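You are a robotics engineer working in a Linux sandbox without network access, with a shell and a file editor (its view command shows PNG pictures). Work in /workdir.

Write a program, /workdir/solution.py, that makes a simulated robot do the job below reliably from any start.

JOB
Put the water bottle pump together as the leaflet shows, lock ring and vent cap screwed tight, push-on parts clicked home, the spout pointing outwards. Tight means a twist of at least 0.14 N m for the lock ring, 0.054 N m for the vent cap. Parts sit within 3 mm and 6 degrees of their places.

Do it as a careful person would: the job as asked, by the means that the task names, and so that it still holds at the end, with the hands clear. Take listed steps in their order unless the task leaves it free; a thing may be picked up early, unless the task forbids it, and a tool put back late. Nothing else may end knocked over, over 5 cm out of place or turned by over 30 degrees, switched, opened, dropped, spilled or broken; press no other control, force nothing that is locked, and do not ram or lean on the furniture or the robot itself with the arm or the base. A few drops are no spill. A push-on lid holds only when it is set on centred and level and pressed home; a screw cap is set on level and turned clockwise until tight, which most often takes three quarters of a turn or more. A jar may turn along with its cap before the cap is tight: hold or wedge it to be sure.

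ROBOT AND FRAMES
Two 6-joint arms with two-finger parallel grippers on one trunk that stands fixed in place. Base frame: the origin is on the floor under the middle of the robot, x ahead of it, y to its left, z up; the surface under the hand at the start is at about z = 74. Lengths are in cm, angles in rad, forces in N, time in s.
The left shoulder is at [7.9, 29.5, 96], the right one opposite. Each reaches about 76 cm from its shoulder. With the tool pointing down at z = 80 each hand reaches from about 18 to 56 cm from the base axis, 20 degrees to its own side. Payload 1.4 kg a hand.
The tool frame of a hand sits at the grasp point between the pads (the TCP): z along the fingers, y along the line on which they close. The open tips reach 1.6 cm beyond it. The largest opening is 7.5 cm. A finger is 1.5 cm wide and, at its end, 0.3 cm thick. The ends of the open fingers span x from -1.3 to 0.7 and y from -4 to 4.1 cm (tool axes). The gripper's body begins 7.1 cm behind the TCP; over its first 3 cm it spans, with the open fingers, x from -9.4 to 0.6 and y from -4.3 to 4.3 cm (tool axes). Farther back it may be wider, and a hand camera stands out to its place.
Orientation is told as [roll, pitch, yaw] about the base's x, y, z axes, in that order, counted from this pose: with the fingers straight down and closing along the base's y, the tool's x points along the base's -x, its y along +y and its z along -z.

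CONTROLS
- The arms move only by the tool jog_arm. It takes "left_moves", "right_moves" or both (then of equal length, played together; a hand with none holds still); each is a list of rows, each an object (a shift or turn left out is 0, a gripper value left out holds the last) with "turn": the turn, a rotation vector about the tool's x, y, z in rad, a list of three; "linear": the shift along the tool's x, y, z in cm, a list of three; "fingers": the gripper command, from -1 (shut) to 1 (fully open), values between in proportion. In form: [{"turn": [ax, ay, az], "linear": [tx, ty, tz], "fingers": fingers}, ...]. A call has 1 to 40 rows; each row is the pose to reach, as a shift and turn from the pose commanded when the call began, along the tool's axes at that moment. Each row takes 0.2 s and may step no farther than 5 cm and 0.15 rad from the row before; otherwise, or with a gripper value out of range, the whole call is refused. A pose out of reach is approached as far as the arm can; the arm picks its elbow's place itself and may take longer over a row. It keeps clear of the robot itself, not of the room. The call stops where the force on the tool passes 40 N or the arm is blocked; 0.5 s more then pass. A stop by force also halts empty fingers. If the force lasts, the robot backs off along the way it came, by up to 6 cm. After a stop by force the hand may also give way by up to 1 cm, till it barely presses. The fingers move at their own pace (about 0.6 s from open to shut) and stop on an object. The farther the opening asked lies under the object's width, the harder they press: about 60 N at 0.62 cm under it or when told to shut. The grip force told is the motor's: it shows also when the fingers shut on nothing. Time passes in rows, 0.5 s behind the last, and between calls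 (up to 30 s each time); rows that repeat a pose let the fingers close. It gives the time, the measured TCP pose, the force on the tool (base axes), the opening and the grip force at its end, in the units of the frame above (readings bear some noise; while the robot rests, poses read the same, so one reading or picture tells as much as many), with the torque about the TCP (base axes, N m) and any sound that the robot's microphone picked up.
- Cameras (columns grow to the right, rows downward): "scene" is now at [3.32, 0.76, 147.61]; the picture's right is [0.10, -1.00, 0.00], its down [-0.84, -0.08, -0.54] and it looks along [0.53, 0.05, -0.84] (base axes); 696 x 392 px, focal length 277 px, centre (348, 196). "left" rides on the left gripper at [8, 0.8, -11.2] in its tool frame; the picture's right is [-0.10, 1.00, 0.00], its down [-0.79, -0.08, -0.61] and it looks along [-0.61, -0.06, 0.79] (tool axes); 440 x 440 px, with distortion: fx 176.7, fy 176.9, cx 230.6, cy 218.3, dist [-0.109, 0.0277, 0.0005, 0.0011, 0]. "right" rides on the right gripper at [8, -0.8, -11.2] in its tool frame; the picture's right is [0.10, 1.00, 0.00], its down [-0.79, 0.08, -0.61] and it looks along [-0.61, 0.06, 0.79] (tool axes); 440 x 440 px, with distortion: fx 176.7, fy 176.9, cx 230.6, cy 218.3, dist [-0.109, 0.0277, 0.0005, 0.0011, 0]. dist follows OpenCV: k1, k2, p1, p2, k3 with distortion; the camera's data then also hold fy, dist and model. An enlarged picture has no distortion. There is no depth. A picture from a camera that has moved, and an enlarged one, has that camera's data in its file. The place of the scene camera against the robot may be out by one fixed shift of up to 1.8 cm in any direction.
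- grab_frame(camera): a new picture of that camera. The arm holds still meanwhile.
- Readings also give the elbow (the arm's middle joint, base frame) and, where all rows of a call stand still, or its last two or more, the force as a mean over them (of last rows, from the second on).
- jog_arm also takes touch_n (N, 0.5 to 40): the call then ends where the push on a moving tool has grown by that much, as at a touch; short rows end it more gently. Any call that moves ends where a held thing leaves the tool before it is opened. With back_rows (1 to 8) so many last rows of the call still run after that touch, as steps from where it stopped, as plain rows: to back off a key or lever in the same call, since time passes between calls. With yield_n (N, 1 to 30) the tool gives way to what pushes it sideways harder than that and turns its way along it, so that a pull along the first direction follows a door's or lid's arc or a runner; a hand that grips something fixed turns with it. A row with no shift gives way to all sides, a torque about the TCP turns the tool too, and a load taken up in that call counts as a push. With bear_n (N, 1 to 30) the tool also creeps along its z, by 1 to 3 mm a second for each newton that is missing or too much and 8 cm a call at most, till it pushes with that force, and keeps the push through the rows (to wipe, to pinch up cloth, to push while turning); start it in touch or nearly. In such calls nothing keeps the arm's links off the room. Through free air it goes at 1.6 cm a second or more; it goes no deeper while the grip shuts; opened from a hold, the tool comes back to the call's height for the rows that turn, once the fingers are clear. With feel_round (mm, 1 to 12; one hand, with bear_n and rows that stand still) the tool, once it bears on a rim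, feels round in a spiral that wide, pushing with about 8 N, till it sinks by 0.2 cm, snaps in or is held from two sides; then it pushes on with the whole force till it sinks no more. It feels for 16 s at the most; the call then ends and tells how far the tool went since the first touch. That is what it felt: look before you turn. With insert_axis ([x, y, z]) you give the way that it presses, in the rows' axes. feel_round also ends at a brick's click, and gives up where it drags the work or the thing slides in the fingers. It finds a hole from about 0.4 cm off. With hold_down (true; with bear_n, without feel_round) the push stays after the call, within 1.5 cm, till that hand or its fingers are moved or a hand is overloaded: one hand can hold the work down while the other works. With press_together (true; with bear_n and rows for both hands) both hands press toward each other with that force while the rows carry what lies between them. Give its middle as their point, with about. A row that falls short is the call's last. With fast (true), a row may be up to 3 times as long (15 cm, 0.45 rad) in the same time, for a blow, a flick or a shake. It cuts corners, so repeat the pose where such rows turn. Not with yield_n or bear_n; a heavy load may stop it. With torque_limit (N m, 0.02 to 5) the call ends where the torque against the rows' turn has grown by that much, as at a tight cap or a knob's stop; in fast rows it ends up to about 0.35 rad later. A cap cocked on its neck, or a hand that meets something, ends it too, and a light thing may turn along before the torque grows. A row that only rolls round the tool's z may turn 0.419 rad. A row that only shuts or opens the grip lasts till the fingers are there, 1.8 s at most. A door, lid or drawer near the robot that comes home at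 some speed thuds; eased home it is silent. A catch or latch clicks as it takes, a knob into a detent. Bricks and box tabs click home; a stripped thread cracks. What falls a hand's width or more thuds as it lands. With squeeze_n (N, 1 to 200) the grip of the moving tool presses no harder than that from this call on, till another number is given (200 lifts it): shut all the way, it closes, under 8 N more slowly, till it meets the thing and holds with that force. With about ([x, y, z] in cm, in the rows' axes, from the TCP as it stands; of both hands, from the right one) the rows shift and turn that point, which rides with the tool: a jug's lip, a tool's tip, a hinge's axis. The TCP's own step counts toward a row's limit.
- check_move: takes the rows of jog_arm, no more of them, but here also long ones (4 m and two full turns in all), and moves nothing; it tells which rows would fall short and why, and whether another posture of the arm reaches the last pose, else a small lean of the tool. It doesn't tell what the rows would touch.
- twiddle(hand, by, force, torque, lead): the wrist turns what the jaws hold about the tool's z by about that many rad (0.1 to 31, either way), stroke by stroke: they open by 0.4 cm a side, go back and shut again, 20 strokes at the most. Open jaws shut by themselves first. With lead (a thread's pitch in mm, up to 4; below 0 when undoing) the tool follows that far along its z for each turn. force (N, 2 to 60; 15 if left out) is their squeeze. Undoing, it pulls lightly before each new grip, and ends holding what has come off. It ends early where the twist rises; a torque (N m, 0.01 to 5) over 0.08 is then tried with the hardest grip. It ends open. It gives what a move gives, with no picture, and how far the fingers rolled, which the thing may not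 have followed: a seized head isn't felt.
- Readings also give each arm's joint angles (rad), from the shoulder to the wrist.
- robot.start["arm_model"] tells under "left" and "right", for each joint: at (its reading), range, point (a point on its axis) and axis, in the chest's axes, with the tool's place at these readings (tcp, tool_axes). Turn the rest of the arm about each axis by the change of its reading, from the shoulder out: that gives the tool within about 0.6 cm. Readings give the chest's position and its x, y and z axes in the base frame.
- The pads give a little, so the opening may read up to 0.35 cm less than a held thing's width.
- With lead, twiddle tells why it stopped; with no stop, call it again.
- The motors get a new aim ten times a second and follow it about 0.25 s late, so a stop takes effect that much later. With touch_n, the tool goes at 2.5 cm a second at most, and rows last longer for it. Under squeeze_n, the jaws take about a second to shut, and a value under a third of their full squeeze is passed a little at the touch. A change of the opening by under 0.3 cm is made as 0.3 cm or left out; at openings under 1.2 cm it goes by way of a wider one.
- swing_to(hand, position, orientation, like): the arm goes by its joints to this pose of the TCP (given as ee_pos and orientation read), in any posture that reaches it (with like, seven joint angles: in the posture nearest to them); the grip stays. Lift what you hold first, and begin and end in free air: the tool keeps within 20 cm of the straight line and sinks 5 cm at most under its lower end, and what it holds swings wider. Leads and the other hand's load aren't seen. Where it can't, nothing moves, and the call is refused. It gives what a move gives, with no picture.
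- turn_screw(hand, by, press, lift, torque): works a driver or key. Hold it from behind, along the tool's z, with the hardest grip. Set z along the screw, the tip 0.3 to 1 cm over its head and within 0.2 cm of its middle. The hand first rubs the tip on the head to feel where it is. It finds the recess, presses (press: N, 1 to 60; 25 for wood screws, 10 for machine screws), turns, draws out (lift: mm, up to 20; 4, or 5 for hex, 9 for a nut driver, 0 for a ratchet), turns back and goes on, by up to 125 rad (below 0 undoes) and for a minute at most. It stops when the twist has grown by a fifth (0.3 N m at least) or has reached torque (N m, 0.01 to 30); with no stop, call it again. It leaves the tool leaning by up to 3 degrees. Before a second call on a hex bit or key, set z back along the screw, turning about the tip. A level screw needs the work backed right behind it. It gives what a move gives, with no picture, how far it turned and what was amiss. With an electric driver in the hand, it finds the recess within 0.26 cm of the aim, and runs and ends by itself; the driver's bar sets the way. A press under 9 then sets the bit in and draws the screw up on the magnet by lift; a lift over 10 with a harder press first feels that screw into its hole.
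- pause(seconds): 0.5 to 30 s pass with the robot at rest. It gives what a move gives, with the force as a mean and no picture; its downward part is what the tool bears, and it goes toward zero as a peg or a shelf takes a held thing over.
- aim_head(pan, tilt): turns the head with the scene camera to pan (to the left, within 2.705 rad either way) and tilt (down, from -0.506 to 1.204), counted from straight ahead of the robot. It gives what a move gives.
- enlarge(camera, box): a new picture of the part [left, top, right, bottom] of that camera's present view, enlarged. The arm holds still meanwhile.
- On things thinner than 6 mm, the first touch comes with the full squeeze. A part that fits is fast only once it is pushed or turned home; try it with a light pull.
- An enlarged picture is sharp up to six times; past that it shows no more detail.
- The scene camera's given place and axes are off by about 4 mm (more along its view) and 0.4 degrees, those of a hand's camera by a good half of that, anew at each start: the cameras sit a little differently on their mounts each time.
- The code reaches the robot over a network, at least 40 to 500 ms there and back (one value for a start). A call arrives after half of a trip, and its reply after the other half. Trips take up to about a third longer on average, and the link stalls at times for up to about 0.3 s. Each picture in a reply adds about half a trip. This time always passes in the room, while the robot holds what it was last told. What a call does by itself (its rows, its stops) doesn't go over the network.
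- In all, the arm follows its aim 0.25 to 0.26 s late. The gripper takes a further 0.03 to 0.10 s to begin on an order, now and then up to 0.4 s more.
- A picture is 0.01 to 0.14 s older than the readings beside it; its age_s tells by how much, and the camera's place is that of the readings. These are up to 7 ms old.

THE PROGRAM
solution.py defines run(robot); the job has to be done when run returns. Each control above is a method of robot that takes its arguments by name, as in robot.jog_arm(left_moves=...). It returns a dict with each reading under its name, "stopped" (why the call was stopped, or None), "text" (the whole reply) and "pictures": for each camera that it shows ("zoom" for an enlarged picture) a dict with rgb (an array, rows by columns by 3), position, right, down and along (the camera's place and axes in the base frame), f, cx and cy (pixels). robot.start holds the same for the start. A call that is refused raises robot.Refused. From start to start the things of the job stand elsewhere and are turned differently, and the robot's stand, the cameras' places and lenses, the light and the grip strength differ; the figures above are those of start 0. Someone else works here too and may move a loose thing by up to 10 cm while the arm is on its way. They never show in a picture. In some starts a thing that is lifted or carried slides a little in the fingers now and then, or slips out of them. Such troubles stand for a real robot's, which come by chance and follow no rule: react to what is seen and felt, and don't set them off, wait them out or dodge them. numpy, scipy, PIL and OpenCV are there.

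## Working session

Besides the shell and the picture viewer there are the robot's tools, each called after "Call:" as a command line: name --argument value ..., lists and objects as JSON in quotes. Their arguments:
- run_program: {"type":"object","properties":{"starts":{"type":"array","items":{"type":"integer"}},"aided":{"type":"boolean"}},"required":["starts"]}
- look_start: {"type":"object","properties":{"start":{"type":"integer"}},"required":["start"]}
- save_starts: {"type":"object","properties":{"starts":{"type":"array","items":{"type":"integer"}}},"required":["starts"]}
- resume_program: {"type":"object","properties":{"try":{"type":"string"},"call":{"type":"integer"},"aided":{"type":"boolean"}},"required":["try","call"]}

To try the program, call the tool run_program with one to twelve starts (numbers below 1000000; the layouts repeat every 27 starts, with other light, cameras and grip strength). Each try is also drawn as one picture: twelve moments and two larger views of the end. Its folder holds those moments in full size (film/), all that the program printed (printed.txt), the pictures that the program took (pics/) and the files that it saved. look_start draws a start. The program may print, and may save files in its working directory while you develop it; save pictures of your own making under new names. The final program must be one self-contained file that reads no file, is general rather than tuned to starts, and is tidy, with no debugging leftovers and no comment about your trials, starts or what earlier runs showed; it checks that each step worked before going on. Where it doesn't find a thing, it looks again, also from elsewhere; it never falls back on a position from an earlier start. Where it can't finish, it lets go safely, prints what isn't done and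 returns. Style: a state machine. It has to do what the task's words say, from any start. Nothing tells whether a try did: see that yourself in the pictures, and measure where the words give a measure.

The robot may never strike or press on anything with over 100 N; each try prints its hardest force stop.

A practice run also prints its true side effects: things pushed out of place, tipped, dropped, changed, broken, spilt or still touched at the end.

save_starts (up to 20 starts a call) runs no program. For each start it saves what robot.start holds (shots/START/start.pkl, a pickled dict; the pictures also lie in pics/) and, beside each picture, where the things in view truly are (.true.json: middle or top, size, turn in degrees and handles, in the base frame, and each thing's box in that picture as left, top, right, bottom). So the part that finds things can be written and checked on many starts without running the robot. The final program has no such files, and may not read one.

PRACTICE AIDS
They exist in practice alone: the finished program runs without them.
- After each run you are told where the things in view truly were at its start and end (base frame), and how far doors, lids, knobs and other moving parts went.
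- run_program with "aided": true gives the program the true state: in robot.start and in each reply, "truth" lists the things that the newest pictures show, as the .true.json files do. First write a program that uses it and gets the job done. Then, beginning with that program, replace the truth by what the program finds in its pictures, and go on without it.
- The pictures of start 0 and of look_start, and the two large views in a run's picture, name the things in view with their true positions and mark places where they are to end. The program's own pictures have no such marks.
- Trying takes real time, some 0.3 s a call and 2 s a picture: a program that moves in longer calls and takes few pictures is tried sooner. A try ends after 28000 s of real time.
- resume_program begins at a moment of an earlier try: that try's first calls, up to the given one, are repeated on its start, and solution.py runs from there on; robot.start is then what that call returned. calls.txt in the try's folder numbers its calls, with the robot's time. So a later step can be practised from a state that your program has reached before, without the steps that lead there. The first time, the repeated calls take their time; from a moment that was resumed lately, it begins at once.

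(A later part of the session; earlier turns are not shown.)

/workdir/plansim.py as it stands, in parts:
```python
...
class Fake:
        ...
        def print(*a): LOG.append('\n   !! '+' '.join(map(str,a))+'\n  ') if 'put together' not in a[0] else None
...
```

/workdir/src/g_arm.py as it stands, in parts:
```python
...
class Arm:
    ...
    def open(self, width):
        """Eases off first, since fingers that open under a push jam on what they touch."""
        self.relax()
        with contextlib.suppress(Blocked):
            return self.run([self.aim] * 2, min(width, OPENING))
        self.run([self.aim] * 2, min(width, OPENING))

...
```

Call:
run_program --starts '[63,64,65,68,69,70,71,72,73,74,77,78]'

```text
start 63: the program ran to its end; ended at 1976 s after 1050 calls; force stops 0; side effects: none; picture: runs/051_start63/film.png
truly, at the start (base frame, cm): pump body middle [51.0, -16.8, 76.9], turned 178.0 degrees; seal ring middle [36.5, -7.1, 74.4], turned -153.0 degrees; valve ball middle [30.7, 1.5, 75.2], turned -74.0 degrees; bellows middle [48.6, -2.8, 77.6], turned -86.0 degrees; valve cage middle [60.0, 13.2, 75.3], turned 158.0 degrees; lock ring middle [46.9, 18.5, 74.9], turned -165.0 degrees; vent cap middle [38.3, 10.1, 74.8], turned 50.0 degrees; riser pipe middle [52.0, 4.1, 74.8], turned -98.0 degrees; spout middle [48.1, -27.0, 74.8], turned 73.0 degrees; press top middle [34.0, -21.5, 75.0], turned 21.0 degrees; small dish middle [30.7, 1.5, 74.5], turned -74.0 degrees; new lamp disc middle [37.0, -50.0, 74.9], turned -90.0 degrees; frosted lens middle [47.0, -47.0, 74.8], turned -90.0 degrees
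truly, at the end (base frame, cm): pump body middle [41.9, -7.9, 76.9], turned -47.0 degrees; seal ring middle [41.7, -7.7, 78.4], turned -48.0 degrees; valve ball middle [41.8, -7.8, 79.8], turned -22.0 degrees; bellows middle [41.8, -7.7, 82.4], turned 109.0 degrees; lock ring middle [41.8, -7.8, 79.3], turned 40.0 degrees; vent cap middle [38.5, -4.3, 78.0], turned -92.0 degrees; riser pipe middle [45.2, -11.4, 80.4], turned 143.0 degrees; spout middle [47.1, -13.5, 83.6], turned -48.0 degrees; press top middle [41.8, -7.7, 86.0], turned -41.0 degrees; new lamp disc middle [37.0, -50.0, 74.9], turned -90.0 degrees; frosted lens middle [47.0, -47.0, 74.8], turned -90.0 degrees; spot lamp base middle [44.0, -65.0, 76.9], turned -90.0 degrees; reflector middle [55.0, -53.0, 75.2], turned -90.0 degrees
fit: the right arm doesn't go where it is sent
The pump is put together.

start 64: the program ran to its end; ended at 1940 s after 974 calls; force stops 0; side effects: none; picture: runs/051_start64/film.png
truly, at the start (base frame, cm): pump body middle [34.4, -12.7, 76.9], turned -22.0 degrees; seal ring middle [45.8, 27.4, 74.4], turned -65.0 degrees; valve ball middle [47.0, 14.4, 75.2], turned -57.0 degrees; bellows middle [35.8, 28.9, 77.6], turned -20.0 degrees; valve cage middle [60.9, 5.8, 75.3], turned -142.0 degrees; lock ring middle [44.3, -1.2, 74.9], turned -113.0 degrees; vent cap middle [28.2, 1.6, 74.8], turned 110.0 degrees; riser pipe middle [55.2, -0.9, 74.8], turned 23.0 degrees; spout middle [32.7, -3.4, 74.8], turned 1.0 degrees; press top middle [53.6, -17.5, 75.0], turned 115.0 degrees; small dish middle [47.0, 14.4, 74.5], turned -57.0 degrees; new lamp disc middle [37.0, -50.0, 74.9], turned -90.0 degrees; frosted lens middle [47.0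, -47.0, 74.8], turned -90.0 degrees
truly, at the end (base frame, cm): pump body middle [38.1, -16.2, 76.9], turned -66.0 degrees; seal ring middle [37.9, -16.1, 78.4], turned -107.0 degrees; valve ball middle [38.0, -16.1, 79.8], turned -147.0 degrees; bellows middle [38.0, -16.1, 82.4], turned -163.0 degrees; valve cage middle [38.0, -16.1, 80.1], turned -126.0 degrees; lock ring middle [38.0, -16.1, 79.3], turned 141.0 degrees; vent cap middle [36.0, -11.7, 78.0], turned -134.0 degrees; riser pipe middle [40.1, -20.7, 80.4], turned 161.0 degrees; spout middle [41.3, -23.2, 83.6], turned -65.0 degrees; press top middle [38.0, -16.1, 86.0], turned -13.0 degrees; new lamp disc middle [37.0, -50.0, 74.9], turned -90.0 degrees; frosted lens middle [47.0, -47.0, 74.8], turned -90.0 degrees; reflector middle [55.0, -53.0, 75.2], turned -90.0 degrees; spot lamp base middle [44.0, -65.0, 76.9], turned -90.0 degrees; small dish middle [47.0, 14.4, 74.5], turned -57.0 degrees
fetch: the fingers would reach into the pump's neck
The pump is put together.

start 65: the program ran to its end; ended at 1967 s after 1015 calls; force stops 0; side effects: none; picture: runs/051_start65/film.png
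truly, at the start (base frame, cm): pump body middle [35.1, -19.1, 76.9], turned -2.0 degrees; seal ring middle [33.9, -1.0, 74.4], turned -80.0 degrees; valve ball middle [43.4, 17.7, 75.2], turned -104.0 degrees; bellows middle [26.9, 23.3, 77.6], turned -164.0 degrees; valve cage middle [45.8, 32.9, 75.3], turned -126.0 degrees; lock ring middle [47.4, -1.5, 74.9], turned -177.0 degrees; vent cap middle [34.7, 11.7, 74.8], turned -118.0 degrees; riser pipe middle [26.8, 2.3, 74.8], turned 31.0 degrees; spout middle [25.3, 13.5, 74.8], turned 76.0 degrees; press top middle [42.9, 7.3, 75.0], turned 42.0 degrees; small dish middle [43.4, 17.7, 74.5], turned -104.0 degrees; leaflet middle [65.3, -3.1, 87.3], turned -99.0 degrees
truly, at the end (base frame, cm): pump body middle [35.2, -8.2, 76.9], turned -52.0 degrees; seal ring middle [35.1, -8.2, 78.4], turned -117.0 degrees; valve ball middle [35.1, -8.1, 79.8], turned 142.0 degrees; bellows middle [35.1, -8.1, 82.4], turned 114.0 degrees; valve cage middle [35.1, -8.1, 80.1], turned -178.0 degrees; lock ring middle [35.1, -8.1, 79.3], turned -25.0 degrees; vent cap middle [32.2, -4.3, 78.0], turned 85.0 degrees; riser pipe middle [38.2, -12.0, 80.4], turned 98.0 degrees; spout middle [40.0, -14.3, 83.6], turned -52.0 degrees; press top middle [35.1, -8.1, 86.0], turned 94.0 degrees; new lamp disc middle [32.0, -50.0, 74.9], turned -90.0 degrees; frosted lens middle [42.0, -47.0, 74.8], turned -90.0 degrees; reflector middle [50.0, -53.0, 75.2], turned -90.0 degrees; spot lamp base middle [39.0, -65.0, 76.9], turned -90.0 degrees; small dish middle [43.4, 17.7, 74.5], turned -104.0 degrees
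fetch: the riser pipe can't be handed over as it is held
fetch: the riser pipe can't be handed over as it is held
fetch: the riser pipe can't be handed over as it is held
The pump is put together.

start 68: the program ran to its end; ended at 2102 s after 1184 calls; force stops 0; side effects: none; picture: runs/051_start68/film.png
truly, at the start (base frame, cm): pump body middle [52.6, 6.4, 76.9], turned 2.0 degrees; seal ring middle [40.5, 40.9, 74.4], turned 90.0 degrees; valve ball middle [49.6, 16.5, 75.2], turned -97.0 degrees; bellows middle [61.0, 24.8, 77.6], turned 180.0 degrees; valve cage middle [35.3, 3.9, 75.3], turned -173.0 degrees; lock ring middle [38.9, 11.8, 74.9], turned 85.0 degrees; vent cap middle [54.4, -19.0, 74.8], turned 155.0 degrees; riser pipe middle [50.2, 24.1, 74.8], turned -167.0 degrees; spout middle [39.4, -9.8, 74.8], turned -171.0 degrees; press top middle [53.7, -3.1, 75.0], turned 117.0 degrees; new lamp disc middle [37.0, -40.0, 74.9], turned -90.0 degrees; frosted lens middle [47.0, -37.0, 74.8], turned -90.0 degrees; small dish middle [49.6, 16.5, 74.5], turned -97.0 degrees
truly, at the end (base frame, cm): pump body middle [37.7, 4.1, 76.9], turned 45.0 degrees; seal ring middle [37.5, 3.9, 78.4], turned 75.0 degrees; valve ball middle [37.6, 4.0, 79.8], turned 167.0 degrees; bellows middle [37.6, 3.9, 82.4], turned 39.0 degrees; valve cage middle [37.6, 4.0, 80.1], turned -158.0 degrees; lock ring middle [37.6, 4.0, 79.3], turned 114.0 degrees; vent cap middle [34.2, 0.6, 78.0], turned -57.0 degrees; riser pipe middle [41.1, 7.5, 80.4], turned -62.0 degrees; spout middle [43.2, 9.5, 83.6], turned 44.0 degrees; press top middle [37.6, 3.9, 86.0], turned 99.0 degrees; new lamp disc middle [37.0, -40.0, 74.9], turned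 -90.0 degrees; frosted lens middle [47.0, -37.0, 74.8], turned -90.0 degrees; spot lamp base middle [44.0, -55.0, 76.9], turned -90.0 degrees; reflector middle [55.0, -43.0, 75.2], turned -90.0 degrees; burnt lamp disc middle [33.0, -65.0, 74.9], turned -90.0 degrees; small dish middle [49.6, 16.5, 74.5], turned -97.0 degrees
fetch: the seal ring is not where it was
fetch: the riser pipe can't be seen in the hand
fetch: the riser pipe can't be handed over as it is held
The pump is put together.

start 69: the program ran to its end; ended at 1960 s after 1059 calls; force stops 0; side effects: none; picture: runs/051_start69/film.png
truly, at the start (base frame, cm): pump body middle [53.4, 1.0, 76.9], turned -14.0 degrees; seal ring middle [43.9, -17.9, 74.4], turned -130.0 degrees; valve ball middle [40.7, 2.5, 75.2], turned -95.0 degrees; bellows middle [60.2, 14.3, 77.6], turned -150.0 degrees; valve cage middle [55.8, 20.5, 75.3], turned -128.0 degrees; lock ring middle [40.3, 16.7, 74.9], turned 149.0 degrees; vent cap middle [39.3, -8.9, 74.8], turned 117.0 degrees; riser pipe middle [62.8, -16.4, 74.8], turned -161.0 degrees; spout middle [47.9, -25.8, 74.8], turned 179.0 degrees; press top middle [65.9, -4.6, 75.0], turned -162.0 degrees; small dish middle [40.7, 2.5, 74.5], turned -95.0 degrees; new lamp disc middle [42.0, -50.0, 74.9], turned -90.0 degrees
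truly, at the end (base frame, cm): pump body middle [40.7, 13.9, 76.9], turned 54.0 degrees; seal ring middle [40.5, 13.7, 78.4], turned 62.0 degrees; valve ball middle [40.6, 13.8, 79.8], turned 79.0 degrees; bellows middle [40.6, 13.7, 82.4], turned 69.0 degrees; lock ring middle [40.6, 13.8, 79.3], turned -25.0 degrees; vent cap middle [37.8, 9.9, 78.0], turned -71.0 degrees; riser pipe middle [43.5, 17.8, 80.4], turned -142.0 degrees; spout middle [45.2, 20.1, 83.6], turned 54.0 degrees; press top middle [40.6, 13.7, 86.0], turned -117.0 degrees; new lamp disc middle [42.0, -50.0, 74.9], turned -90.0 degrees; frosted lens middle [52.0, -47.0, 74.8], turned -90.0 degrees; spot lamp base middle [49.0, -65.0, 76.9], turned -90.0 degrees; reflector middle [60.0, -53.0, 75.2], turned -90.0 degrees
fetch: the spout is not where it was
The pump is put together.

start 70: the program ran to its end; ended at 2026 s after 1093 calls; force stops 0; side effects: none; picture: runs/051_start70/film.png
truly, at the start (base frame, cm): pump body middle [53.7, -15.4, 76.9], turned -4.0 degrees; seal ring middle [39.1, 6.3, 74.4], turned -142.0 degrees; valve ball middle [48.2, 5.5, 75.2], turned -120.0 degrees; bellows middle [55.1, 17.7, 77.6], turned -163.0 degrees; valve cage middle [32.9, 0.8, 75.3], turned 96.0 degrees; lock ring middle [42.3, -8.5, 74.9], turned -27.0 degrees; vent cap middle [33.4, -12.0, 74.8], turned 6.0 degrees; riser pipe middle [43.1, -34.9, 74.8], turned 131.0 degrees; spout middle [41.3, -19.6, 74.8], turned 70.0 degrees; press top middle [59.0, -28.1, 75.0], turned -83.0 degrees; small dish middle [48.2, 5.5, 74.5], turned -120.0 degrees; frosted lens middle [47.0, -52.0, 74.8], turned -90.0 degrees; new lamp disc middle [37.0, -55.0, 74.9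], turned -90.0 degrees
truly, at the end (base frame, cm): pump body middle [36.9, -3.4, 76.9], turned -40.0 degrees; seal ring middle [36.7, -3.3, 78.4], turned 149.0 degrees; valve ball middle [36.7, -3.3, 79.8], turned -172.0 degrees; bellows middle [36.7, -3.3, 82.4], turned -125.0 degrees; valve cage middle [36.7, -3.3, 80.1], turned -20.0 degrees; lock ring middle [36.7, -3.3, 79.3], turned 58.0 degrees; vent cap middle [33.1, -0.2, 78.0], turned 127.0 degrees; riser pipe middle [40.6, -6.5, 80.4], turned 121.0 degrees; spout middle [42.8, -8.3, 83.6], turned -38.0 degrees; press top middle [36.7, -3.3, 86.0], turned 11.0 degrees; new lamp disc middle [37.0, -55.0, 74.9], turned -90.0 degrees; frosted lens middle [47.0, -52.0, 74.8], turned -90.0 degrees; reflector middle [55.0, -58.0, 75.2], turned -90.0 degrees; spot lamp base middle [44.0, -70.0, 76.9], turned -90.0 degrees
The pump is put together.

start 71: the program ran to its end; ended at 2122 s after 1128 calls; force stops 0; side effects: none; picture: runs/051_start71/film.png
truly, at the start (base frame, cm): pump body middle [46.7, 30.0, 76.9], turned -71.0 degrees; seal ring middle [30.5, 31.9, 74.4], turned -178.0 degrees; valve ball middle [35.8, 15.9, 75.2], turned -98.0 degrees; bellows middle [47.4, 14.1, 77.6], turned 60.0 degrees; valve cage middle [61.3, -6.7, 75.3], turned 156.0 degrees; lock ring middle [55.7, 5.2, 74.9], turned -135.0 degrees; vent cap middle [47.6, 0.2, 74.8], turned 27.0 degrees; riser pipe middle [37.7, 3.1, 74.8], turned 95.0 degrees; spout middle [32.6, -14.2, 74.8], turned 154.0 degrees; press top middle [55.0, -24.3, 75.0], turned -102.0 degrees; new lamp disc middle [37.0, -45.0, 74.9], turned -90.0 degrees; small dish middle [35.8, 15.9, 74.5], turned -98.0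 degrees; frosted lens middle [47.0, -42.0, 74.8], turned -90.0 degrees; spot lamp base middle [44.0, -60.0, 76.9], turned -90.0 degrees; reflector middle [55.0, -48.0, 75.2], turned -90.0 degrees; burnt lamp disc middle [33.0, -70.0, 74.9], turned -90.0 degrees
truly, at the end (base frame, cm): pump body middle [43.4, -7.9, 76.9], turned -56.0 degrees; seal ring middle [43.4, -7.8, 78.4], turned -175.0 degrees; valve ball middle [43.3, -7.8, 79.8], turned -51.0 degrees; bellows middle [43.3, -7.7, 82.4], turned 94.0 degrees; lock ring middle [43.3, -7.8, 79.3], turned -89.0 degrees; vent cap middle [40.7, -3.8, 78.0], turned 16.0 degrees; riser pipe middle [46.1, -11.9, 80.4], turned 147.0 degrees; spout middle [47.7, -14.3, 83.6], turned -57.0 degrees; press top middle [43.3, -7.7, 86.0], turned -26.0 degrees; new lamp disc middle [37.0, -45.0, 74.9], turned -90.0 degrees; frosted lens middle [47.0, -42.0, 74.8], turned -90.0 degrees; spot lamp base middle [44.0, -60.0, 76.9], turned -90.0 degrees; reflector middle [55.0, -48.0, 75.2], turned -90.0 degrees; small dish middle [35.8, 15.9, 74.5], turned -98.0 degrees; burnt lamp disc middle [33.0, -70.0, 74.9], turned -90.0 degrees
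fetch: the riser pipe can't be handed over as it is held
fetch: the riser pipe can't be handed over as it is held
fetch: the riser pipe can't be handed over as it is held
The pump is put together.

start 72: the program ran to its end; ended at 1525 s after 763 calls; force stops 0; side effects: pump bellows is still touched; picture: runs/051_start72/film.png
truly, at the start (base frame, cm): pump body middle [55.0, 5.6, 76.9], turned -102.0 degrees; seal ring middle [47.5, 26.6, 74.4], turned -36.0 degrees; valve ball middle [39.7, 12.7, 75.2], turned -91.0 degrees; bellows middle [51.1, -13.2, 77.6], turned 50.0 degrees; valve cage middle [65.1, 2.9, 75.3], turned -27.0 degrees; lock ring middle [60.1, -10.3, 74.9], turned 98.0 degrees; vent cap middle [35.4, -12.6, 74.8], turned -80.0 degrees; riser pipe middle [50.6, -5.8, 74.8], turned -112.0 degrees; spout middle [38.0, -19.0, 74.8], turned -6.0 degrees; press top middle [43.0, -3.9, 75.0], turned 97.0 degrees; small dish middle [39.7, 12.7, 74.5], turned -91.0 degrees
truly, at the end (base frame, cm): pump body middle [37.9, 23.1, 76.9], turned -87.0 degrees; seal ring middle [37.8, 23.2, 78.4], turned -103.0 degrees; valve ball middle [37.9, 23.2, 79.8], turned -113.0 degrees; bellows middle [38.0, 23.3, 82.4], turned 176.0 degrees; valve cage middle [37.9, 23.2, 80.1], turned -23.0 degrees; lock ring middle [37.9, 23.2, 79.3], turned 64.0 degrees; vent cap middle [37.6, 28.0, 78.0], turned -77.0 degrees; riser pipe middle [50.6, -5.8, 74.8], turned -112.0 degrees; spout middle [38.0, -19.0, 74.8], turned -6.0 degrees; press top middle [43.0, -3.9, 75.0], turned 97.0 degrees; small dish middle [39.7, 12.7, 74.5], turned -91.0 degrees; new lamp disc middle [42.0, -45.0, 74.9], turned -90.0 degrees; frosted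 lens middle [52.0, -42.0, 74.8], turned -90.0 degrees; spot lamp base middle [49.0, -60.0, 76.9], turned -90.0 degrees; reflector middle [60.0, -48.0, 75.2], turned -90.0 degrees; burnt lamp disc middle [38.0, -70.0, 74.9], turned -90.0 degrees
fit: the left arm stopped in row 7 (left hand): the held thing left the tool; the commanded pose is now the measured one
fetch: the left arm stopped in row 6 (left hand): the held thing left the tool; the commanded pose is now the measured one
recover: the left arm doesn't go where it is sent
recover: the left arm doesn't go where it is sent
recover: the left arm doesn't go where it is sent
EXC py", line 2535, in work
    state = state() if self.visits <= PATIENCE else self.give_up()
            ~~~~~^^
  File "solution.py", line 2812, in g
    if D.troubles.count(D.troubles[-1])>TROUBLES: raise TooLong()
                                                  ^^^^^^^^^^^^^^^
<run_path>.TooLong

start 73: the program ran to its end; ended at 2143 s after 1152 calls; force stops 0; side effects: none; picture: runs/051_start73/film.png
truly, at the start (base frame, cm): pump body middle [51.6, 0.3, 76.9], turned -79.0 degrees; seal ring middle [30.8, 0.9, 74.4], turned -43.0 degrees; valve ball middle [41.6, 18.0, 75.2], turned -88.0 degrees; bellows middle [38.4, 28.3, 77.6], turned 145.0 degrees; valve cage middle [41.6, 6.1, 75.3], turned 180.0 degrees; lock ring middle [52.3, 39.6, 74.9], turned -78.0 degrees; vent cap middle [42.0, -20.9, 74.8], turned 8.0 degrees; riser pipe middle [42.2, -5.6, 74.8], turned -147.0 degrees; spout middle [57.9, -16.0, 74.8], turned 142.0 degrees; press top middle [54.1, 15.3, 75.0], turned 57.0 degrees; small dish middle [41.6, 18.0, 74.5], turned -88.0 degrees; new lamp disc middle [37.0, -45.0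, 74.9], turned -90.0 degrees; frosted lens middle [47.0, -42.0, 74.8], turned -90.0 degrees
truly, at the end (base frame, cm): pump body middle [36.6, 6.9, 76.9], turned 44.0 degrees; seal ring middle [36.5, 6.8, 78.4], turned -36.0 degrees; valve ball middle [36.5, 6.8, 79.8], turned 115.0 degrees; bellows middle [36.5, 6.8, 82.4], turned 130.0 degrees; valve cage middle [36.5, 6.8, 80.1], turned -139.0 degrees; lock ring middle [36.5, 6.8, 79.3], turned -101.0 degrees; vent cap middle [33.0, 3.4, 78.0], turned -7.0 degrees; riser pipe middle [40.0, 10.3, 80.4], turned -152.0 degrees; spout middle [42.0, 12.3, 83.6], turned 45.0 degrees; press top middle [36.5, 6.8, 86.0], turned 163.0 degrees; new lamp disc middle [37.0, -45.0, 74.9], turned -90.0 degrees; frosted lens middle [47.0, -42.0, 74.8], turned -90.0 degrees; small dish middle [41.6, 18.0, 74.5], turned -88.0 degrees; spot lamp base middle [44.0, -60.0, 76.9], turned -90.0 degrees; reflector middle [55.0, -48.0, 75.2], turned -90.0 degrees; burnt lamp disc middle [33.0, -70.0, 74.9], turned -90.0 degrees
fetch: the right arm can't be set there
fetch: the seal ring is not where it was
fit: the bellows can't be seen in the hand
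The pump is put together.

start 74: the program ran to its end; ended at 2553 s after 1284 calls; force stops 0; side effects: none; picture: runs/051_start74/film.png
truly, at the start (base frame, cm): pump body middle [30.1, 50.1, 76.9], turned 85.0 degrees; seal ring middle [54.4, 45.8, 74.4], turned -22.0 degrees; valve ball middle [41.3, 30.9, 75.2], turned -47.0 degrees; bellows middle [43.4, 52.4, 77.6], turned 2.0 degrees; valve cage middle [36.9, 40.8, 75.3], turned -95.0 degrees; lock ring middle [25.6, 37.6, 74.9], turned -41.0 degrees; vent cap middle [33.7, 32.8, 74.8], turned 113.0 degrees; riser pipe middle [46.5, 38.7, 74.8], turned -5.0 degrees; spout middle [71.4, 21.3, 74.8], turned -167.0 degrees; press top middle [54.3, 25.5, 75.0], turned -167.0 degrees; small dish middle [41.3, 30.9, 74.5], turned -47.0 degrees; leaflet middle [66.7, 57.1, 87.3], turned -43.0 degrees
truly, at the end (base frame, cm): pump body middle [45.2, 17.8, 76.9], turned 68.0 degrees; seal ring middle [45.1, 17.6, 78.4], turned 64.0 degrees; valve ball middle [45.2, 17.7, 79.8], turned -20.0 degrees; bellows middle [45.2, 17.7, 82.4], turned -137.0 degrees; valve cage middle [45.2, 17.7, 80.1], turned -86.0 degrees; lock ring middle [45.2, 17.7, 79.3], turned 37.0 degrees; vent cap middle [43.4, 13.2, 78.0], turned -102.0 degrees; riser pipe middle [47.1, 22.3, 80.4], turned -152.0 degrees; spout middle [54.8, 3.3, 74.8], turned 72.0 degrees; press top middle [54.3, 25.5, 75.0], turned -167.0 degrees; small dish middle [41.3, 30.9, 74.5], turned -47.0 degrees; leaflet middle [66.7, 57.1, 87.3], turned -43.0 degrees
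fetch: the spout is not where it was
Not done: spout, press top

start 77: the program ran to its end; ended at 2267 s after 1174 calls; force stops 0; side effects: none; picture: runs/051_start77/film.png
truly, at the start (base frame, cm): pump body middle [49.6, -4.7, 76.9], turned 73.0 degrees; seal ring middle [66.8, 8.7, 74.4], turned 160.0 degrees; valve ball middle [52.0, 7.6, 75.2], turned -117.0 degrees; bellows middle [49.9, 21.8, 77.6], turned 73.0 degrees; valve cage middle [37.8, 7.6, 75.3], turned -5.0 degrees; lock ring middle [49.6, 32.6, 74.9], turned 23.0 degrees; vent cap middle [58.3, 0.5, 74.8], turned -168.0 degrees; riser pipe middle [40.0, -8.5, 74.8], turned 26.0 degrees; spout middle [40.1, -20.2, 74.8], turned 118.0 degrees; press top middle [60.9, -7.5, 75.0], turned 150.0 degrees; small dish middle [52.0, 7.6, 74.5], turned -117.0 degrees
truly, at the end (base frame, cm): pump body middle [40.9, 4.6, 76.9], turned 42.0 degrees; valve ball middle [40.8, 4.5, 79.8], turned 176.0 degrees; bellows middle [40.7, 4.5, 82.4], turned -36.0 degrees; valve cage middle [40.8, 4.5, 80.1], turned 159.0 degrees; lock ring middle [40.8, 4.5, 79.3], turned -34.0 degrees; vent cap middle [37.2, 1.2, 78.0], turned 70.0 degrees; riser pipe middle [44.5, 7.8, 80.4], turned -124.0 degrees; spout middle [46.6, 9.7, 83.6], turned 42.0 degrees; press top middle [40.7, 4.5, 86.0], turned -107.0 degrees; new lamp disc middle [42.0, -50.0, 74.9], turned -90.0 degrees; frosted lens middle [52.0, -47.0, 74.8], turned -90.0 degrees; spot lamp base middle [49.0, -65.0, 76.9], turned -90.0 degrees; reflector middle [60.0, -53.0, 75.2], turned -90.0 degrees
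fit: the valve cage can't be seen in the hand
fetch: the riser pipe can't be handed over as it is held
fetch: the riser pipe can't be handed over as it is held
The pump is put together.

start 78: the program ran to its end; ended at 2020 s after 1027 calls; force stops 0; side effects: none; picture: runs/051_start78/film.png
truly, at the start (base frame, cm): pump body middle [26.7, -15.2, 76.9], turned 75.0 degrees; seal ring middle [31.8, 24.8, 74.4], turned -90.0 degrees; valve ball middle [40.9, -3.4, 75.2], turned -112.0 degrees; bellows middle [39.3, 21.7, 77.6], turned 156.0 degrees; valve cage middle [47.9, 17.5, 75.3], turned -180.0 degrees; lock ring middle [49.4, 6.8, 74.9], turned 90.0 degrees; vent cap middle [38.7, 6.1, 74.8], turned -79.0 degrees; riser pipe middle [46.4, -13.0, 74.8], turned -103.0 degrees; spout middle [45.9, -22.5, 74.8], turned 66.0 degrees; press top middle [30.3, -0.5, 75.0], turned -133.0 degrees; small dish middle [40.9, -3.4, 74.5], turned -112.0 degrees; leaflet middle [66.6, -1.9, 87.3], turned -92.0 degrees; frosted lens middle [42.0, -52.0, 74.8], turned -90.0 degrees
truly, at the end (base frame, cm): pump body middle [35.5, 12.1, 76.9], turned 71.0 degrees; seal ring middle [35.6, 12.0, 78.4], turned 162.0 degrees; valve ball middle [35.5, 12.0, 79.8], turned -154.0 degrees; bellows middle [35.5, 11.9, 82.4], turned 45.0 degrees; valve cage middle [35.5, 12.0, 80.1], turned 153.0 degrees; lock ring middle [35.5, 12.0, 79.3], turned 96.0 degrees; vent cap middle [33.9, 7.4, 78.0], turned -121.0 degrees; riser pipe middle [37.1, 16.7, 80.4], turned -154.0 degrees; spout middle [38.0, 19.4, 83.6], turned 72.0 degrees; press top middle [35.5, 11.9, 86.0], turned 178.0 degrees; new lamp disc middle [32.0, -55.0, 74.9], turned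 -90.0 degrees; frosted lens middle [42.0, -52.0, 74.8], turned -90.0 degrees; reflector middle [50.0, -58.0, 75.2], turned -90.0 degrees; spot lamp base middle [39.0, -70.0, 76.9], turned -90.0 degrees
The pump is put together.
```

```bash
cd /workdir && cat cl.sh; grep -n "STATE\|TROUBLE" runs/051_start72/log.txt | tail -22; sed -n '/STATE advance vent cap/,$p' runs/051_start72/log.txt | cut -c1-220 | head -120
```

```text
#!/bin/bash
# usage: cl.sh RUN [from] [to] : compact log
grep -v "None stops so far: [0-9]*\(, the hardest at [0-9]* N\)\?$" runs/$1/log.txt | awk -v a=${2:-0} -v b=${3:-99999} '{n=substr($1,2)+0} /Traceback/{exit} n>=a&&n<=b' | grep -vE "${DROP:-  fit#|let_go|  hover|STATE (survey|fetch)|station|  descend}" | sed -E 's/^\[([0-9]+) [0-9]+\] +/\1 /; s/ real [0-9]+//; s/the readings are from after the stop//; s/the commanded pose is now the measured one//' | cut -c1-${W:-150} | awk '/ stroke /{printf "%s ",$NF; s=1; next}{if(s)print ""; s=0; print}'
349:[364 527] STATE fit lock ring real 480
365:[384 556] STATE check lock ring real 518
372:[389 559] STATE tighten lock ring real 523
415:[521 943] STATE advance lock ring real 1005
417:[525 953] STATE survey vent cap real 1012
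424:[531 958] STATE fetch vent cap real 1018
432:[543 983] STATE fit vent cap real 1030
455:[582 1052] STATE check vent cap real 1138
462:[587 1056] STATE tighten vent cap real 1146
495:[689 1396] STATE advance vent cap real 1589
497:[693 1406] STATE survey riser pipe real 1595
503:[699 1410] STATE fetch riser pipe real 1600
512:[708 1433] TROUBLE Blocked('the left arm stopped in row 6 (left hand): the held thing left the tool; the commanded pose is now the measured one') run < follow < slide_to < lift < withdraw < pick < move < station < fetch
513:[708 1433] STATE recover riser pipe real 1610
521:[721 1455] TROUBLE Setback("the left arm doesn't go where it is sent") hover < hover_ < put_down < put_away < recover
522:[721 1455] STATE recover riser pipe real 1638
530:[735 1478] TROUBLE Setback("the left arm doesn't go where it is sent") hover < hover_ < put_down < put_away < recover
531:[735 1478] STATE recover riser pipe real 1667
539:[749 1502] TROUBLE Setback("the left arm doesn't go where it is sent") hover < hover_ < put_down < put_away < recover
540:[749 1502] STATE recover riser pipe real 1699
548:[763 1525] TROUBLE Setback("the left arm doesn't go where it is sent") hover < hover_ < put_down < put_away < recover
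589:    if D.troubles.count(D.troubles[-1])>TROUBLES: raise TooLong()
[689 1396] STATE advance vent cap real 1589
[690 1400]  let_go
[693 1406] STATE survey riser pipe real 1595
[696 1410]   fit#232 s pump body 0.80 653 [-0.05 -0.12  0.03] [-0.2 -0.  -2. ]
[696 1410]   fit#233 s dish 0.72 137 [-0.02 -0.01  0.07] [ 0.2 -0.3 -0.9]
[697 1410]   fit#234 s press top 0.91 220 [-0.01  0.    0.02] [-0.  -0.2  0.2]
[698 1410]   fit#235 s spout 0.72 171 [ 0.07 -0.04 -0.11] [ 0.1  0.4 -0. ]
[699 1410]   fit#236 s riser pipe 0.76 135 [ 0.03 -0.01 -0.04] [0.1 0.1 0.1]
[699 1410] STATE fetch riser pipe real 1600
[699 1410]  move pump body 
[699 1410]  take pump body left 0.00
[701 1419]   fit#237 l pump body 0.74 452 [-0.08 -0.14 -0.04] [-0.7  0.5  0.1]
[704 1426]   hover l 2 calls; miss [-0.03 -0.06  0.  ] [-0.5 -0.9 -0.1] up 34 lag [  7  12  13 -10 -12  -6]
[705 1426]   fit#238 l pump body 0.79 462 [-0.02 -0.03  0.  ] [-0.5  0.4  0.1]
[705 1426]   hover l 0 calls; miss [-0.03 -0.06  0.  ] [-0.6 -0.9 -0.1] up 34 lag [  7  12  13 -10 -12  -6]
[706 1428]   descend [-0.09  0.07 -0.15  0.68  1.09  0.1 ] F [-1.  1.  3.  2. -2.  6.]
[708 1433]    REPLY jog_arm stopped in row 6 (left hand): the held thing left the tool; the commanded pose is now the measured one stopped in row 6 (left hand): the held thing left the tool; the commanded pose is now the
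[708 1433] TROUBLE Blocked('the left arm stopped in row 6 (left hand): the held thing left the tool; the commanded pose is now the measured one') run < follow < slide_to < lift < withdraw < pick < move < station < fetch
[708 1433] STATE recover riser pipe real 1610
[712 1438]   fit#239 s dish 0.71 139 [-0.03 -0.01  0.07] [ 0.1 -0.3 -1.1]
[713 1438]   fit#240 s press top 0.91 220 [-0.01 -0.    0.02] [ 0.  -0.2  0.2]
[714 1438]   fit#241 s spout 0.72 171 [ 0.06 -0.04 -0.12] [ 0.1  0.4 -0. ]
[715 1438]   fit#242 s riser pipe 0.76 135 [ 0.03 -0.01 -0.04] [ 0.1  0.1 -0. ]
[715 1438]  put_away left
[715 1438]  put_down left 
[717 1444]   fit#243 l pump body 0.32 376 [-0.28 -0.16 -0.31] [-0.5  1.4 -0.9]
[721 1455] TROUBLE Setback("the left arm doesn't go where it is sent") hover < hover_ < put_down < put_away < recover
[721 1455] STATE recover riser pipe real 1638
[726 1461]   fit#244 s dish 0.71 139 [-0.03 -0.01  0.07] [ 0.1 -0.3 -1. ]
[727 1461]   fit#245 s press top 0.91 220 [-0.01  0.    0.02] [ 0.  -0.2  0.2]
[728 1461]   fit#246 s spout 0.73 171 [ 0.06 -0.04 -0.11] [ 0.1  0.3 -0. ]
[729 1461]   fit#247 s riser pipe 0.76 135 [ 0.03 -0.01 -0.04] [0.1 0.1 0.1]
[729 1461]  put_away left
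[729 1461]  put_down left 
[731 1468]   fit#248 l pump body 0.33 337 [ 0.33 -0.69 -0.22] [ 0.7  1.6 -0.1]
[735 1478] TROUBLE Setback("the left arm doesn't go where it is sent") hover < hover_ < put_down < put_away < recover
[735 1478] STATE recover riser pipe real 1667
[740 1485]   fit#249 s dish 0.71 139 [-0.03 -0.01  0.06] [ 0.1 -0.3 -1.1]
[741 1485]   fit#250 s press top 0.91 220 [-0.01  0.    0.02] [ 0.  -0.1  0.2]
[742 1485]   fit#251 s spout 0.72 171 [ 0.06 -0.04 -0.11] [ 0.1  0.4 -0. ]
[743 1485]   fit#252 s riser pipe 0.76 135 [ 0.02 -0.01 -0.04] [0.1 0.1 0.1]
[743 1485]  put_away left
[743 1485]  put_down left 
[745 1491]   fit#253 l pump body 0.38 375 [ 0.38 -2.37 -0.23] [-23.7  -4.4   1.6]
[749 1502] TROUBLE Setback("the left arm doesn't go where it is sent") hover < hover_ < put_down < put_away < recover
[749 1502] STATE recover riser pipe real 1699
[754 1508]   fit#254 s dish 0.71 139 [-0.03 -0.01  0.06] [ 0.1 -0.3 -1. ]
[755 1508]   fit#255 s press top 0.90 220 [-0.01  0.    0.02] [ 0.  -0.2  0.2]
[756 1508]   fit#256 s spout 0.72 171 [ 0.05 -0.04 -0.11] [0.  0.3 0.1]
[757 1508]   fit#257 s riser pipe 0.76 135 [ 0.03 -0.01 -0.04] [0.1 0.1 0. ]
[757 1508]  put_away left
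[757 1508]  put_down left 
[759 1515]   fit#258 l pump body 0.32 375 [-0.23 -0.22 -0.33] [-0.2  1.  -0.8]
[763 1525] TROUBLE Setback("the left arm doesn't go where it is sent") hover < hover_ < put_down < put_away < recover
[763 1525] Traceback (most recent call last):
  File "solution.py", line 2807, in g
    try: r=fn(self)
           ~~^^^^^^
  File "solution.py", line 2666, in recover
    self.put_away(arm)
    ~~~~~~~~~~~~~^^^^^
  File "solution.py", line 2744, in g
    r=fn(self,*a,**k)
  File "solution.py", line 1958, in put_away
    self.put_down(arm, found[1])
    ~~~~~~~~~~~~~^^^^^^^^^^^^^^^
  File "solution.py", line 2744, in g
    r=fn(self,*a,**k)
  File "solution.py", line 1834, in put_down
    arm.hover(T, place[:3, 3], within=0.3, tilt=0.025, turn=0.05)
    ~~~~~~~~~^^^^^^^^^^^^^^^^^^^^^^^^^^^^^^^^^^^^^^^^^^^^^^^^^^^^
  File "solution.py", line 2780, in hover_
    n=D.n; r=_hover(self,T,point,*a,**k); q,m=self.nearest(T,point,np.arange(6)==1,np.ones(6))
             ~~~~~~^^^^^^^^^^^^^^^^^^^^^
  File "solution.py", line 1036, in hover
    raise Setback(f"the {self.side} arm doesn't go where it is sent")
<run_path>.Setback: the left arm doesn't go where it is sent

During handling of the above exception, another exception occurred:

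Traceback (most recent call last):
  File "solution.py", line 2823, in dev_run
    try: fn(robot)
         ~~^^^^^^^
  File "solution.py", line 2827, in main
    def main(robot): _run(robot)
                     ~~~~^^^^^^^
  File "solution.py", line 2687, in run
    job.work(job.wake)
    ~~~~~~~~^^^^^^^^^^
  File "solution.py", line 2535, in work
    state = state() if self.visits <= PATIENCE else self.give_up()
            ~~~~~^^
  File "solution.py", line 2812, in g
    if D.troubles.count(D.troubles[-1])>TROUBLES: raise TooLong()
                                                  ^^^^^^^^^^^^^^^
<run_path>.TooLong

[763 1525] real 1728 s
```

View /workdir/runs/051_start72/film.png

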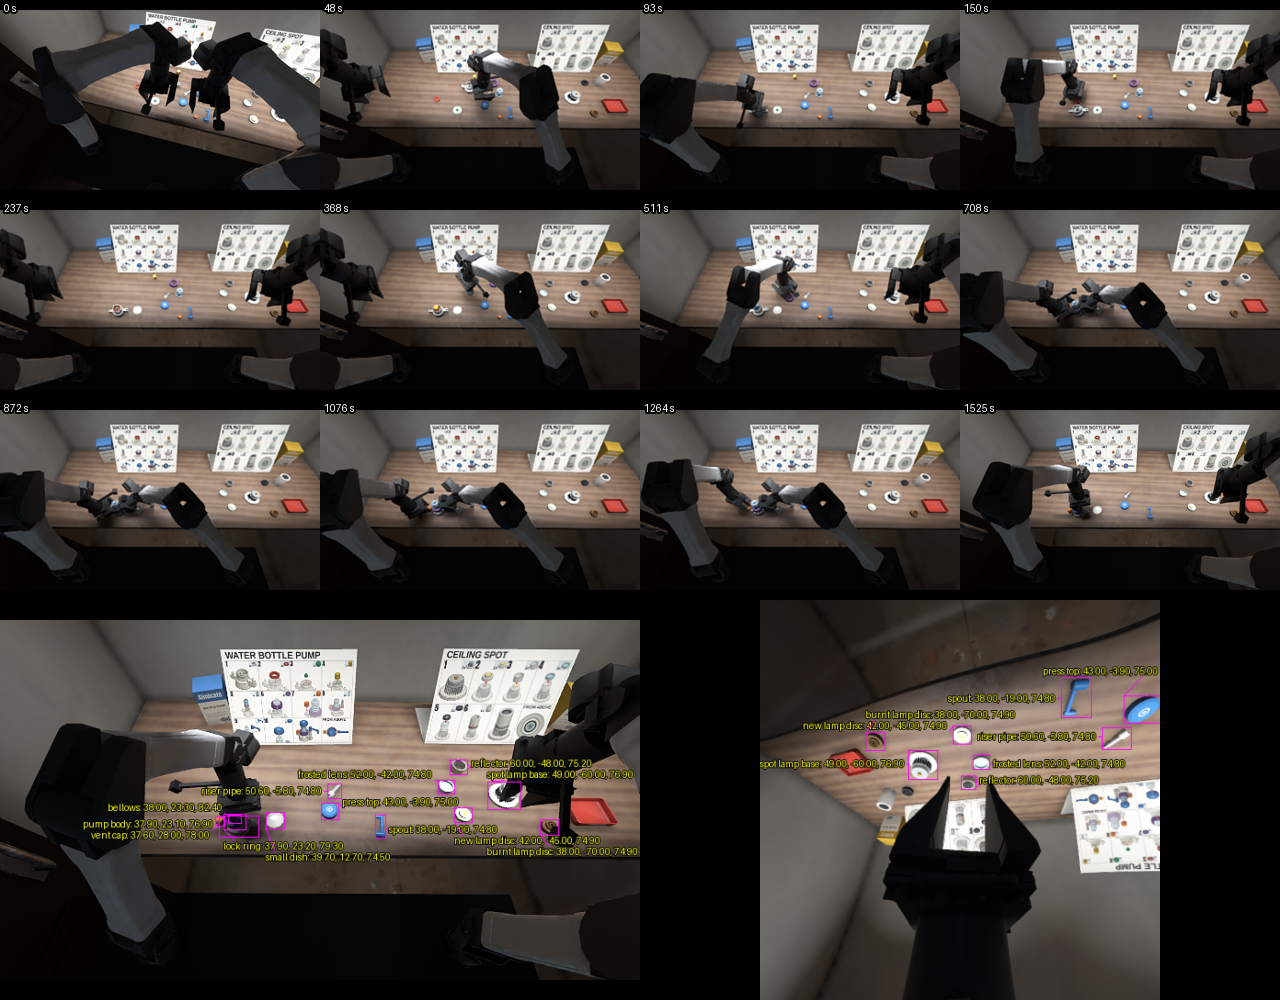

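```bash
cd /workdir && python - <<'EOF'
import pickle,numpy as np
np.set_printoptions(precision=2,suppress=True,linewidth=200)
rec=pickle.load(open('runs/051_start72/rec.pkl','rb'))
for n,name,k,r,arms in rec:
    if 705<=n<=724 or 'left the tool' in r['text']:
        print(n,name,k,r['left_ee_pos'],r['left_width'],r['left_grip_force'],np.array(r['left_ft_force']),(r['stopped'] or '')[:70], [l for l in r['text'].split('\n') if 'heard' in l])
EOF
grep -n "left the tool" -B8 -A25 runs/051_start72/log.txt | cut -c1-170 | head -50; grep -l "left the tool" runs/04*/log.txt runs/05*/log.txt
```

```text
86 jog_arm {} [38.23, 23.58, 87.27] 0.34 0.0 [ 0.1 -0.8  0.2] stopped in row 7 (left hand): the held thing left the tool; the comman []
706 jog_arm {} [39.16, 23.24, 80.29] 7.49 0.0 [-1.3  0.7  3.1]  []
707 jog_arm {'squeeze_n': 30} [39.12, 23.24, 80.27] 5.72 26.4 [-3.1  1.5  2.9]  []
708 jog_arm {} [38.83, 23.49, 84.22] 3.85 0.2 [-0.2 -0.2  0.2] stopped in row 6 (left hand): the held thing left the tool; the comman []
709 swing_to {'hand': 'left', 'position': [38.83399835126011, 23.480639128293664, 84.21970189118701], 'orientation': [-0.03888879415265911, -0.023054681003122024, -1.4243589842499516], 'like': [0.2963729077317458, 0.4439429931203893, 0.0, 1.8405501670650108, 0.882489479835904, 1.5333113608324211, -1.1286465776101655]} [38.83, 23.49, 84.21] 3.48 26.3 [ 0.2 -0.2 -0.1]  []
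710 jog_arm {} [30.56, 38.94, 102.92] 3.46 27.1 [ 0.7 -0.8 -5.4]  []
716 jog_arm {} [39.11, 22.96, 89.3] 3.46 27.1 [-6.5  2.8 -1.5]  []
718 jog_arm {} [38.85, 23.33, 83.98] 3.46 26.7 [ 0.2 -3.5 21.7]  []
719 jog_arm {} [38.82, 23.29, 83.93] 3.46 26.3 [-2.1 -1.9 22.9]  []
720 jog_arm {} [38.79, 23.22, 83.79] 3.46 26.7 [-6.1 -1.  24.7]  []
721 jog_arm {} [38.65, 23.25, 83.67] 3.46 25.8 [-2.2 -1.8 28.3]  []
722 jog_arm {} [38.47, 23.18, 84.32] 3.46 26.4 [-1.9  2.3 -3.8]  []
723 swing_to {'hand': 'left', 'position': [38.4738505162116, 23.170739635273012, 84.3197514862771], 'orientation': [-0.006892968887116546, 0.0019513163614033324, -1.4263607239695038], 'like': [0.3251979071818954, 0.4207679615585928, 0.0, 1.8747883987086094, 0.8531830458581329, 1.5694162033285193, -1.1008993562874625]} [38.43, 23.23, 84.32] 3.46 26.2 [ 0.9 -0.3 -0.8]  []
724 jog_arm {} [30.28, 39.2, 102.93] 3.46 26.7 [-0.5 -1.3 -5.2]  []
79-[75 110]  station seal ring -> left
80-[75 110]  take seal ring left 0.00
81-[77 116]   fit#50 l seal ring 0.80 513 [-0.09 -0.18 -0.01] [0.  0.1 0. ]
82-[80 123]   hover l 2 calls; miss [-0.14 -0.13  0.07] [-0.1  0.5 -0.4] up 32 lag [ 6 23  6  0 11 -7]
83-[81 123]   fit#51 l seal ring 0.79 613 [0.09 0.1  0.05] [ 0.2 -0.2  0.7]
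84-[81 123]   hover l 0 calls; miss [-0.07 -0.03  0.04] [-0.   0.4 -0.1] up 31 lag [ 6 23  6  0 11 -7]
85-[83 126]   descend [-0.    0.04 -0.06  0.1  -0.22  0.18] F [ -4.   1.   3. -12.  -4.   3.]
86-[85 130] STATE fit seal ring real 105
87:[86 134]    REPLY jog_arm stopped in row 7 (left hand): the held thing left the tool; the commanded pose is now the measured one stopped in row 7 (left hand): the held
88:[86 134] TROUBLE Blocked('the left arm stopped in row 7 (left hand): the held thing left the tool; the commanded pose is now the measured one') run < follow < travel <
89-[86 134] STATE recover seal ring real 107
90-[90 140] STATE survey seal ring real 110
91-[92 140]   fit#52 s pump body 0.81 598 [-0.    0.01 -0.03] [0.1 0.  0. ]
92-[92 140]   fit#53 s dish 0.70 161 [-0.08 -0.03  0.2 ] [ 0.2 -0.4 -1.1]
93-[93 140]   fit#54 s valve cage 0.82 116 [ 0.02  0.01 -0.02] [ 0. -0. -0.]
94-[93 140]   fit#55 s lock ring 0.92 178 [-0.08  0.01  0.11] [-0.  -0.2  0.3]
95-[94 140]   fit#56 s vent cap 0.89 56 [ 0.02 -0.01 -0.05] [-0.  -0.1 -0.1]
96-[95 140]   fit#57 s press top 0.90 220 [-0.05  0.    0.09] [-0.  -0.3  0.6]
97-[95 140]   fit#58 s spout 0.72 173 [ 0.08 -0.04 -0.15] [ 0.1  0.3 -0.1]
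98-[96 140]   fit#59 s bellows 0.81 321 [-0.09  0.02  0.13] [-0.  -0.1  0.4]
99-[96 140]   fit#60 s riser pipe 0.78 134 [ 0.03 -0.   -0.04] [0. 0. 0.]
100-[96 140]   fit#61 s seal ring 0.78 166 [ 0.06  0.04 -0.11] [-0.1  0.1 -0.1]
101-[96 140]  search seal ring   -> True
102-[96 140] STATE fetch seal ring real 118
103-[96 140]  station seal ring -> left
104-[96 140]  take seal ring left 0.00
105-[98 146]   fit#62 l seal ring 0.75 519 [-0.01 -0.07  0.03] [-0.  -0.  -0.1]
106-[100 150]   hover l 1 calls; miss [ 0.04 -0.03 -0.02] [-0.  -0.3 -0.3] up 34 lag [  5  17  -6  -4 -12  -7]
107-[101 150]   fit#63 l seal ring 0.79 610 [-0.07 -0.    0.  ] [ 0.   0.1 -0. ]
108-[101 150]   hover l 0 calls; miss [-0.01 -0.03  0.  ] [ 0.  -0.3 -0.4] up 35 lag [  5  17  -6  -4 -12  -7]
109-[102 152]   descend [-0.09  0.04 -0.12 -0.03  0.42  0.45] F [-4.  0.  3.  6.  4.  2.]
110-[104 158] STATE fit seal ring real 128
111-[105 160]  land left 
112-[106 160]   fit#64 l pump body 0.72 723 [-0.04 -0.07  0.01] [-0.   0.3 -0.4]
113-[107 160]   fit#65 l seal ring 0.68 553 [ 0.37 -0.08 -0.4 ] [-0.1 -2.4  0.1]
--
503-[699 1410] STATE fetch riser pipe real 1600
504-[699 1410]  move pump body 
505-[699 1410]  take pump body left 0.00
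506-[701 1419]   fit#237 l pump body 0.74 452 [-0.08 -0.14 -0.04] [-0.7  0.5  0.1]
507-[704 1426]   hover l 2 calls; miss [-0.03 -0.06  0.  ] [-0.5 -0.9 -0.1] up 34 lag [  7  12  13 -10 -12  -6]
508-[705 1426]   fit#238 l pump body 0.79 462 [-0.02 -0.03  0.  ] [-0.5  0.4  0.1]
509-[705 1426]   hover l 0 calls; miss [-0.03 -0.06  0.  ] [-0.6 -0.9 -0.1] up 34 lag [  7  12  13 -10 -12  -6]
510-[706 1428]   descend [-0.09  0.07 -0.15  0.68  1.09  0.1 ] F [-1.  1.  3.  2. -2.  6.]
511:[708 1433]    REPLY jog_arm stopped in row 6 (left hand): the held thing left the tool; the commanded pose is now the measured one stopped in row 6 (left hand): the h
512:[708 1433] TROUBLE Blocked('the left arm stopped in row 6 (left hand): the held thing left the tool; the commanded pose is now the measured one') run < follow < slide
513-[708 1433] STATE recover riser pipe real 1610
514-[712 1438]   fit#239 s dish 0.71 139 [-0.03 -0.01  0.07] [ 0.1 -0.3 -1.1]
515-[713 1438]   fit#240 s press top 0.91 220 [-0.01 -0.    0.02] [ 0.  -0.2  0.2]
516-[714 1438]   fit#241 s spout 0.72 171 [ 0.06 -0.04 -0.12] [ 0.1  0.4 -0. ]
runs/041_start22/log.txt
runs/047_start39/log.txt
runs/047_start46/log.txt
runs/048_start55/log.txt
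runs/048_start58/log.txt
runs/051_start72/log.txt
```

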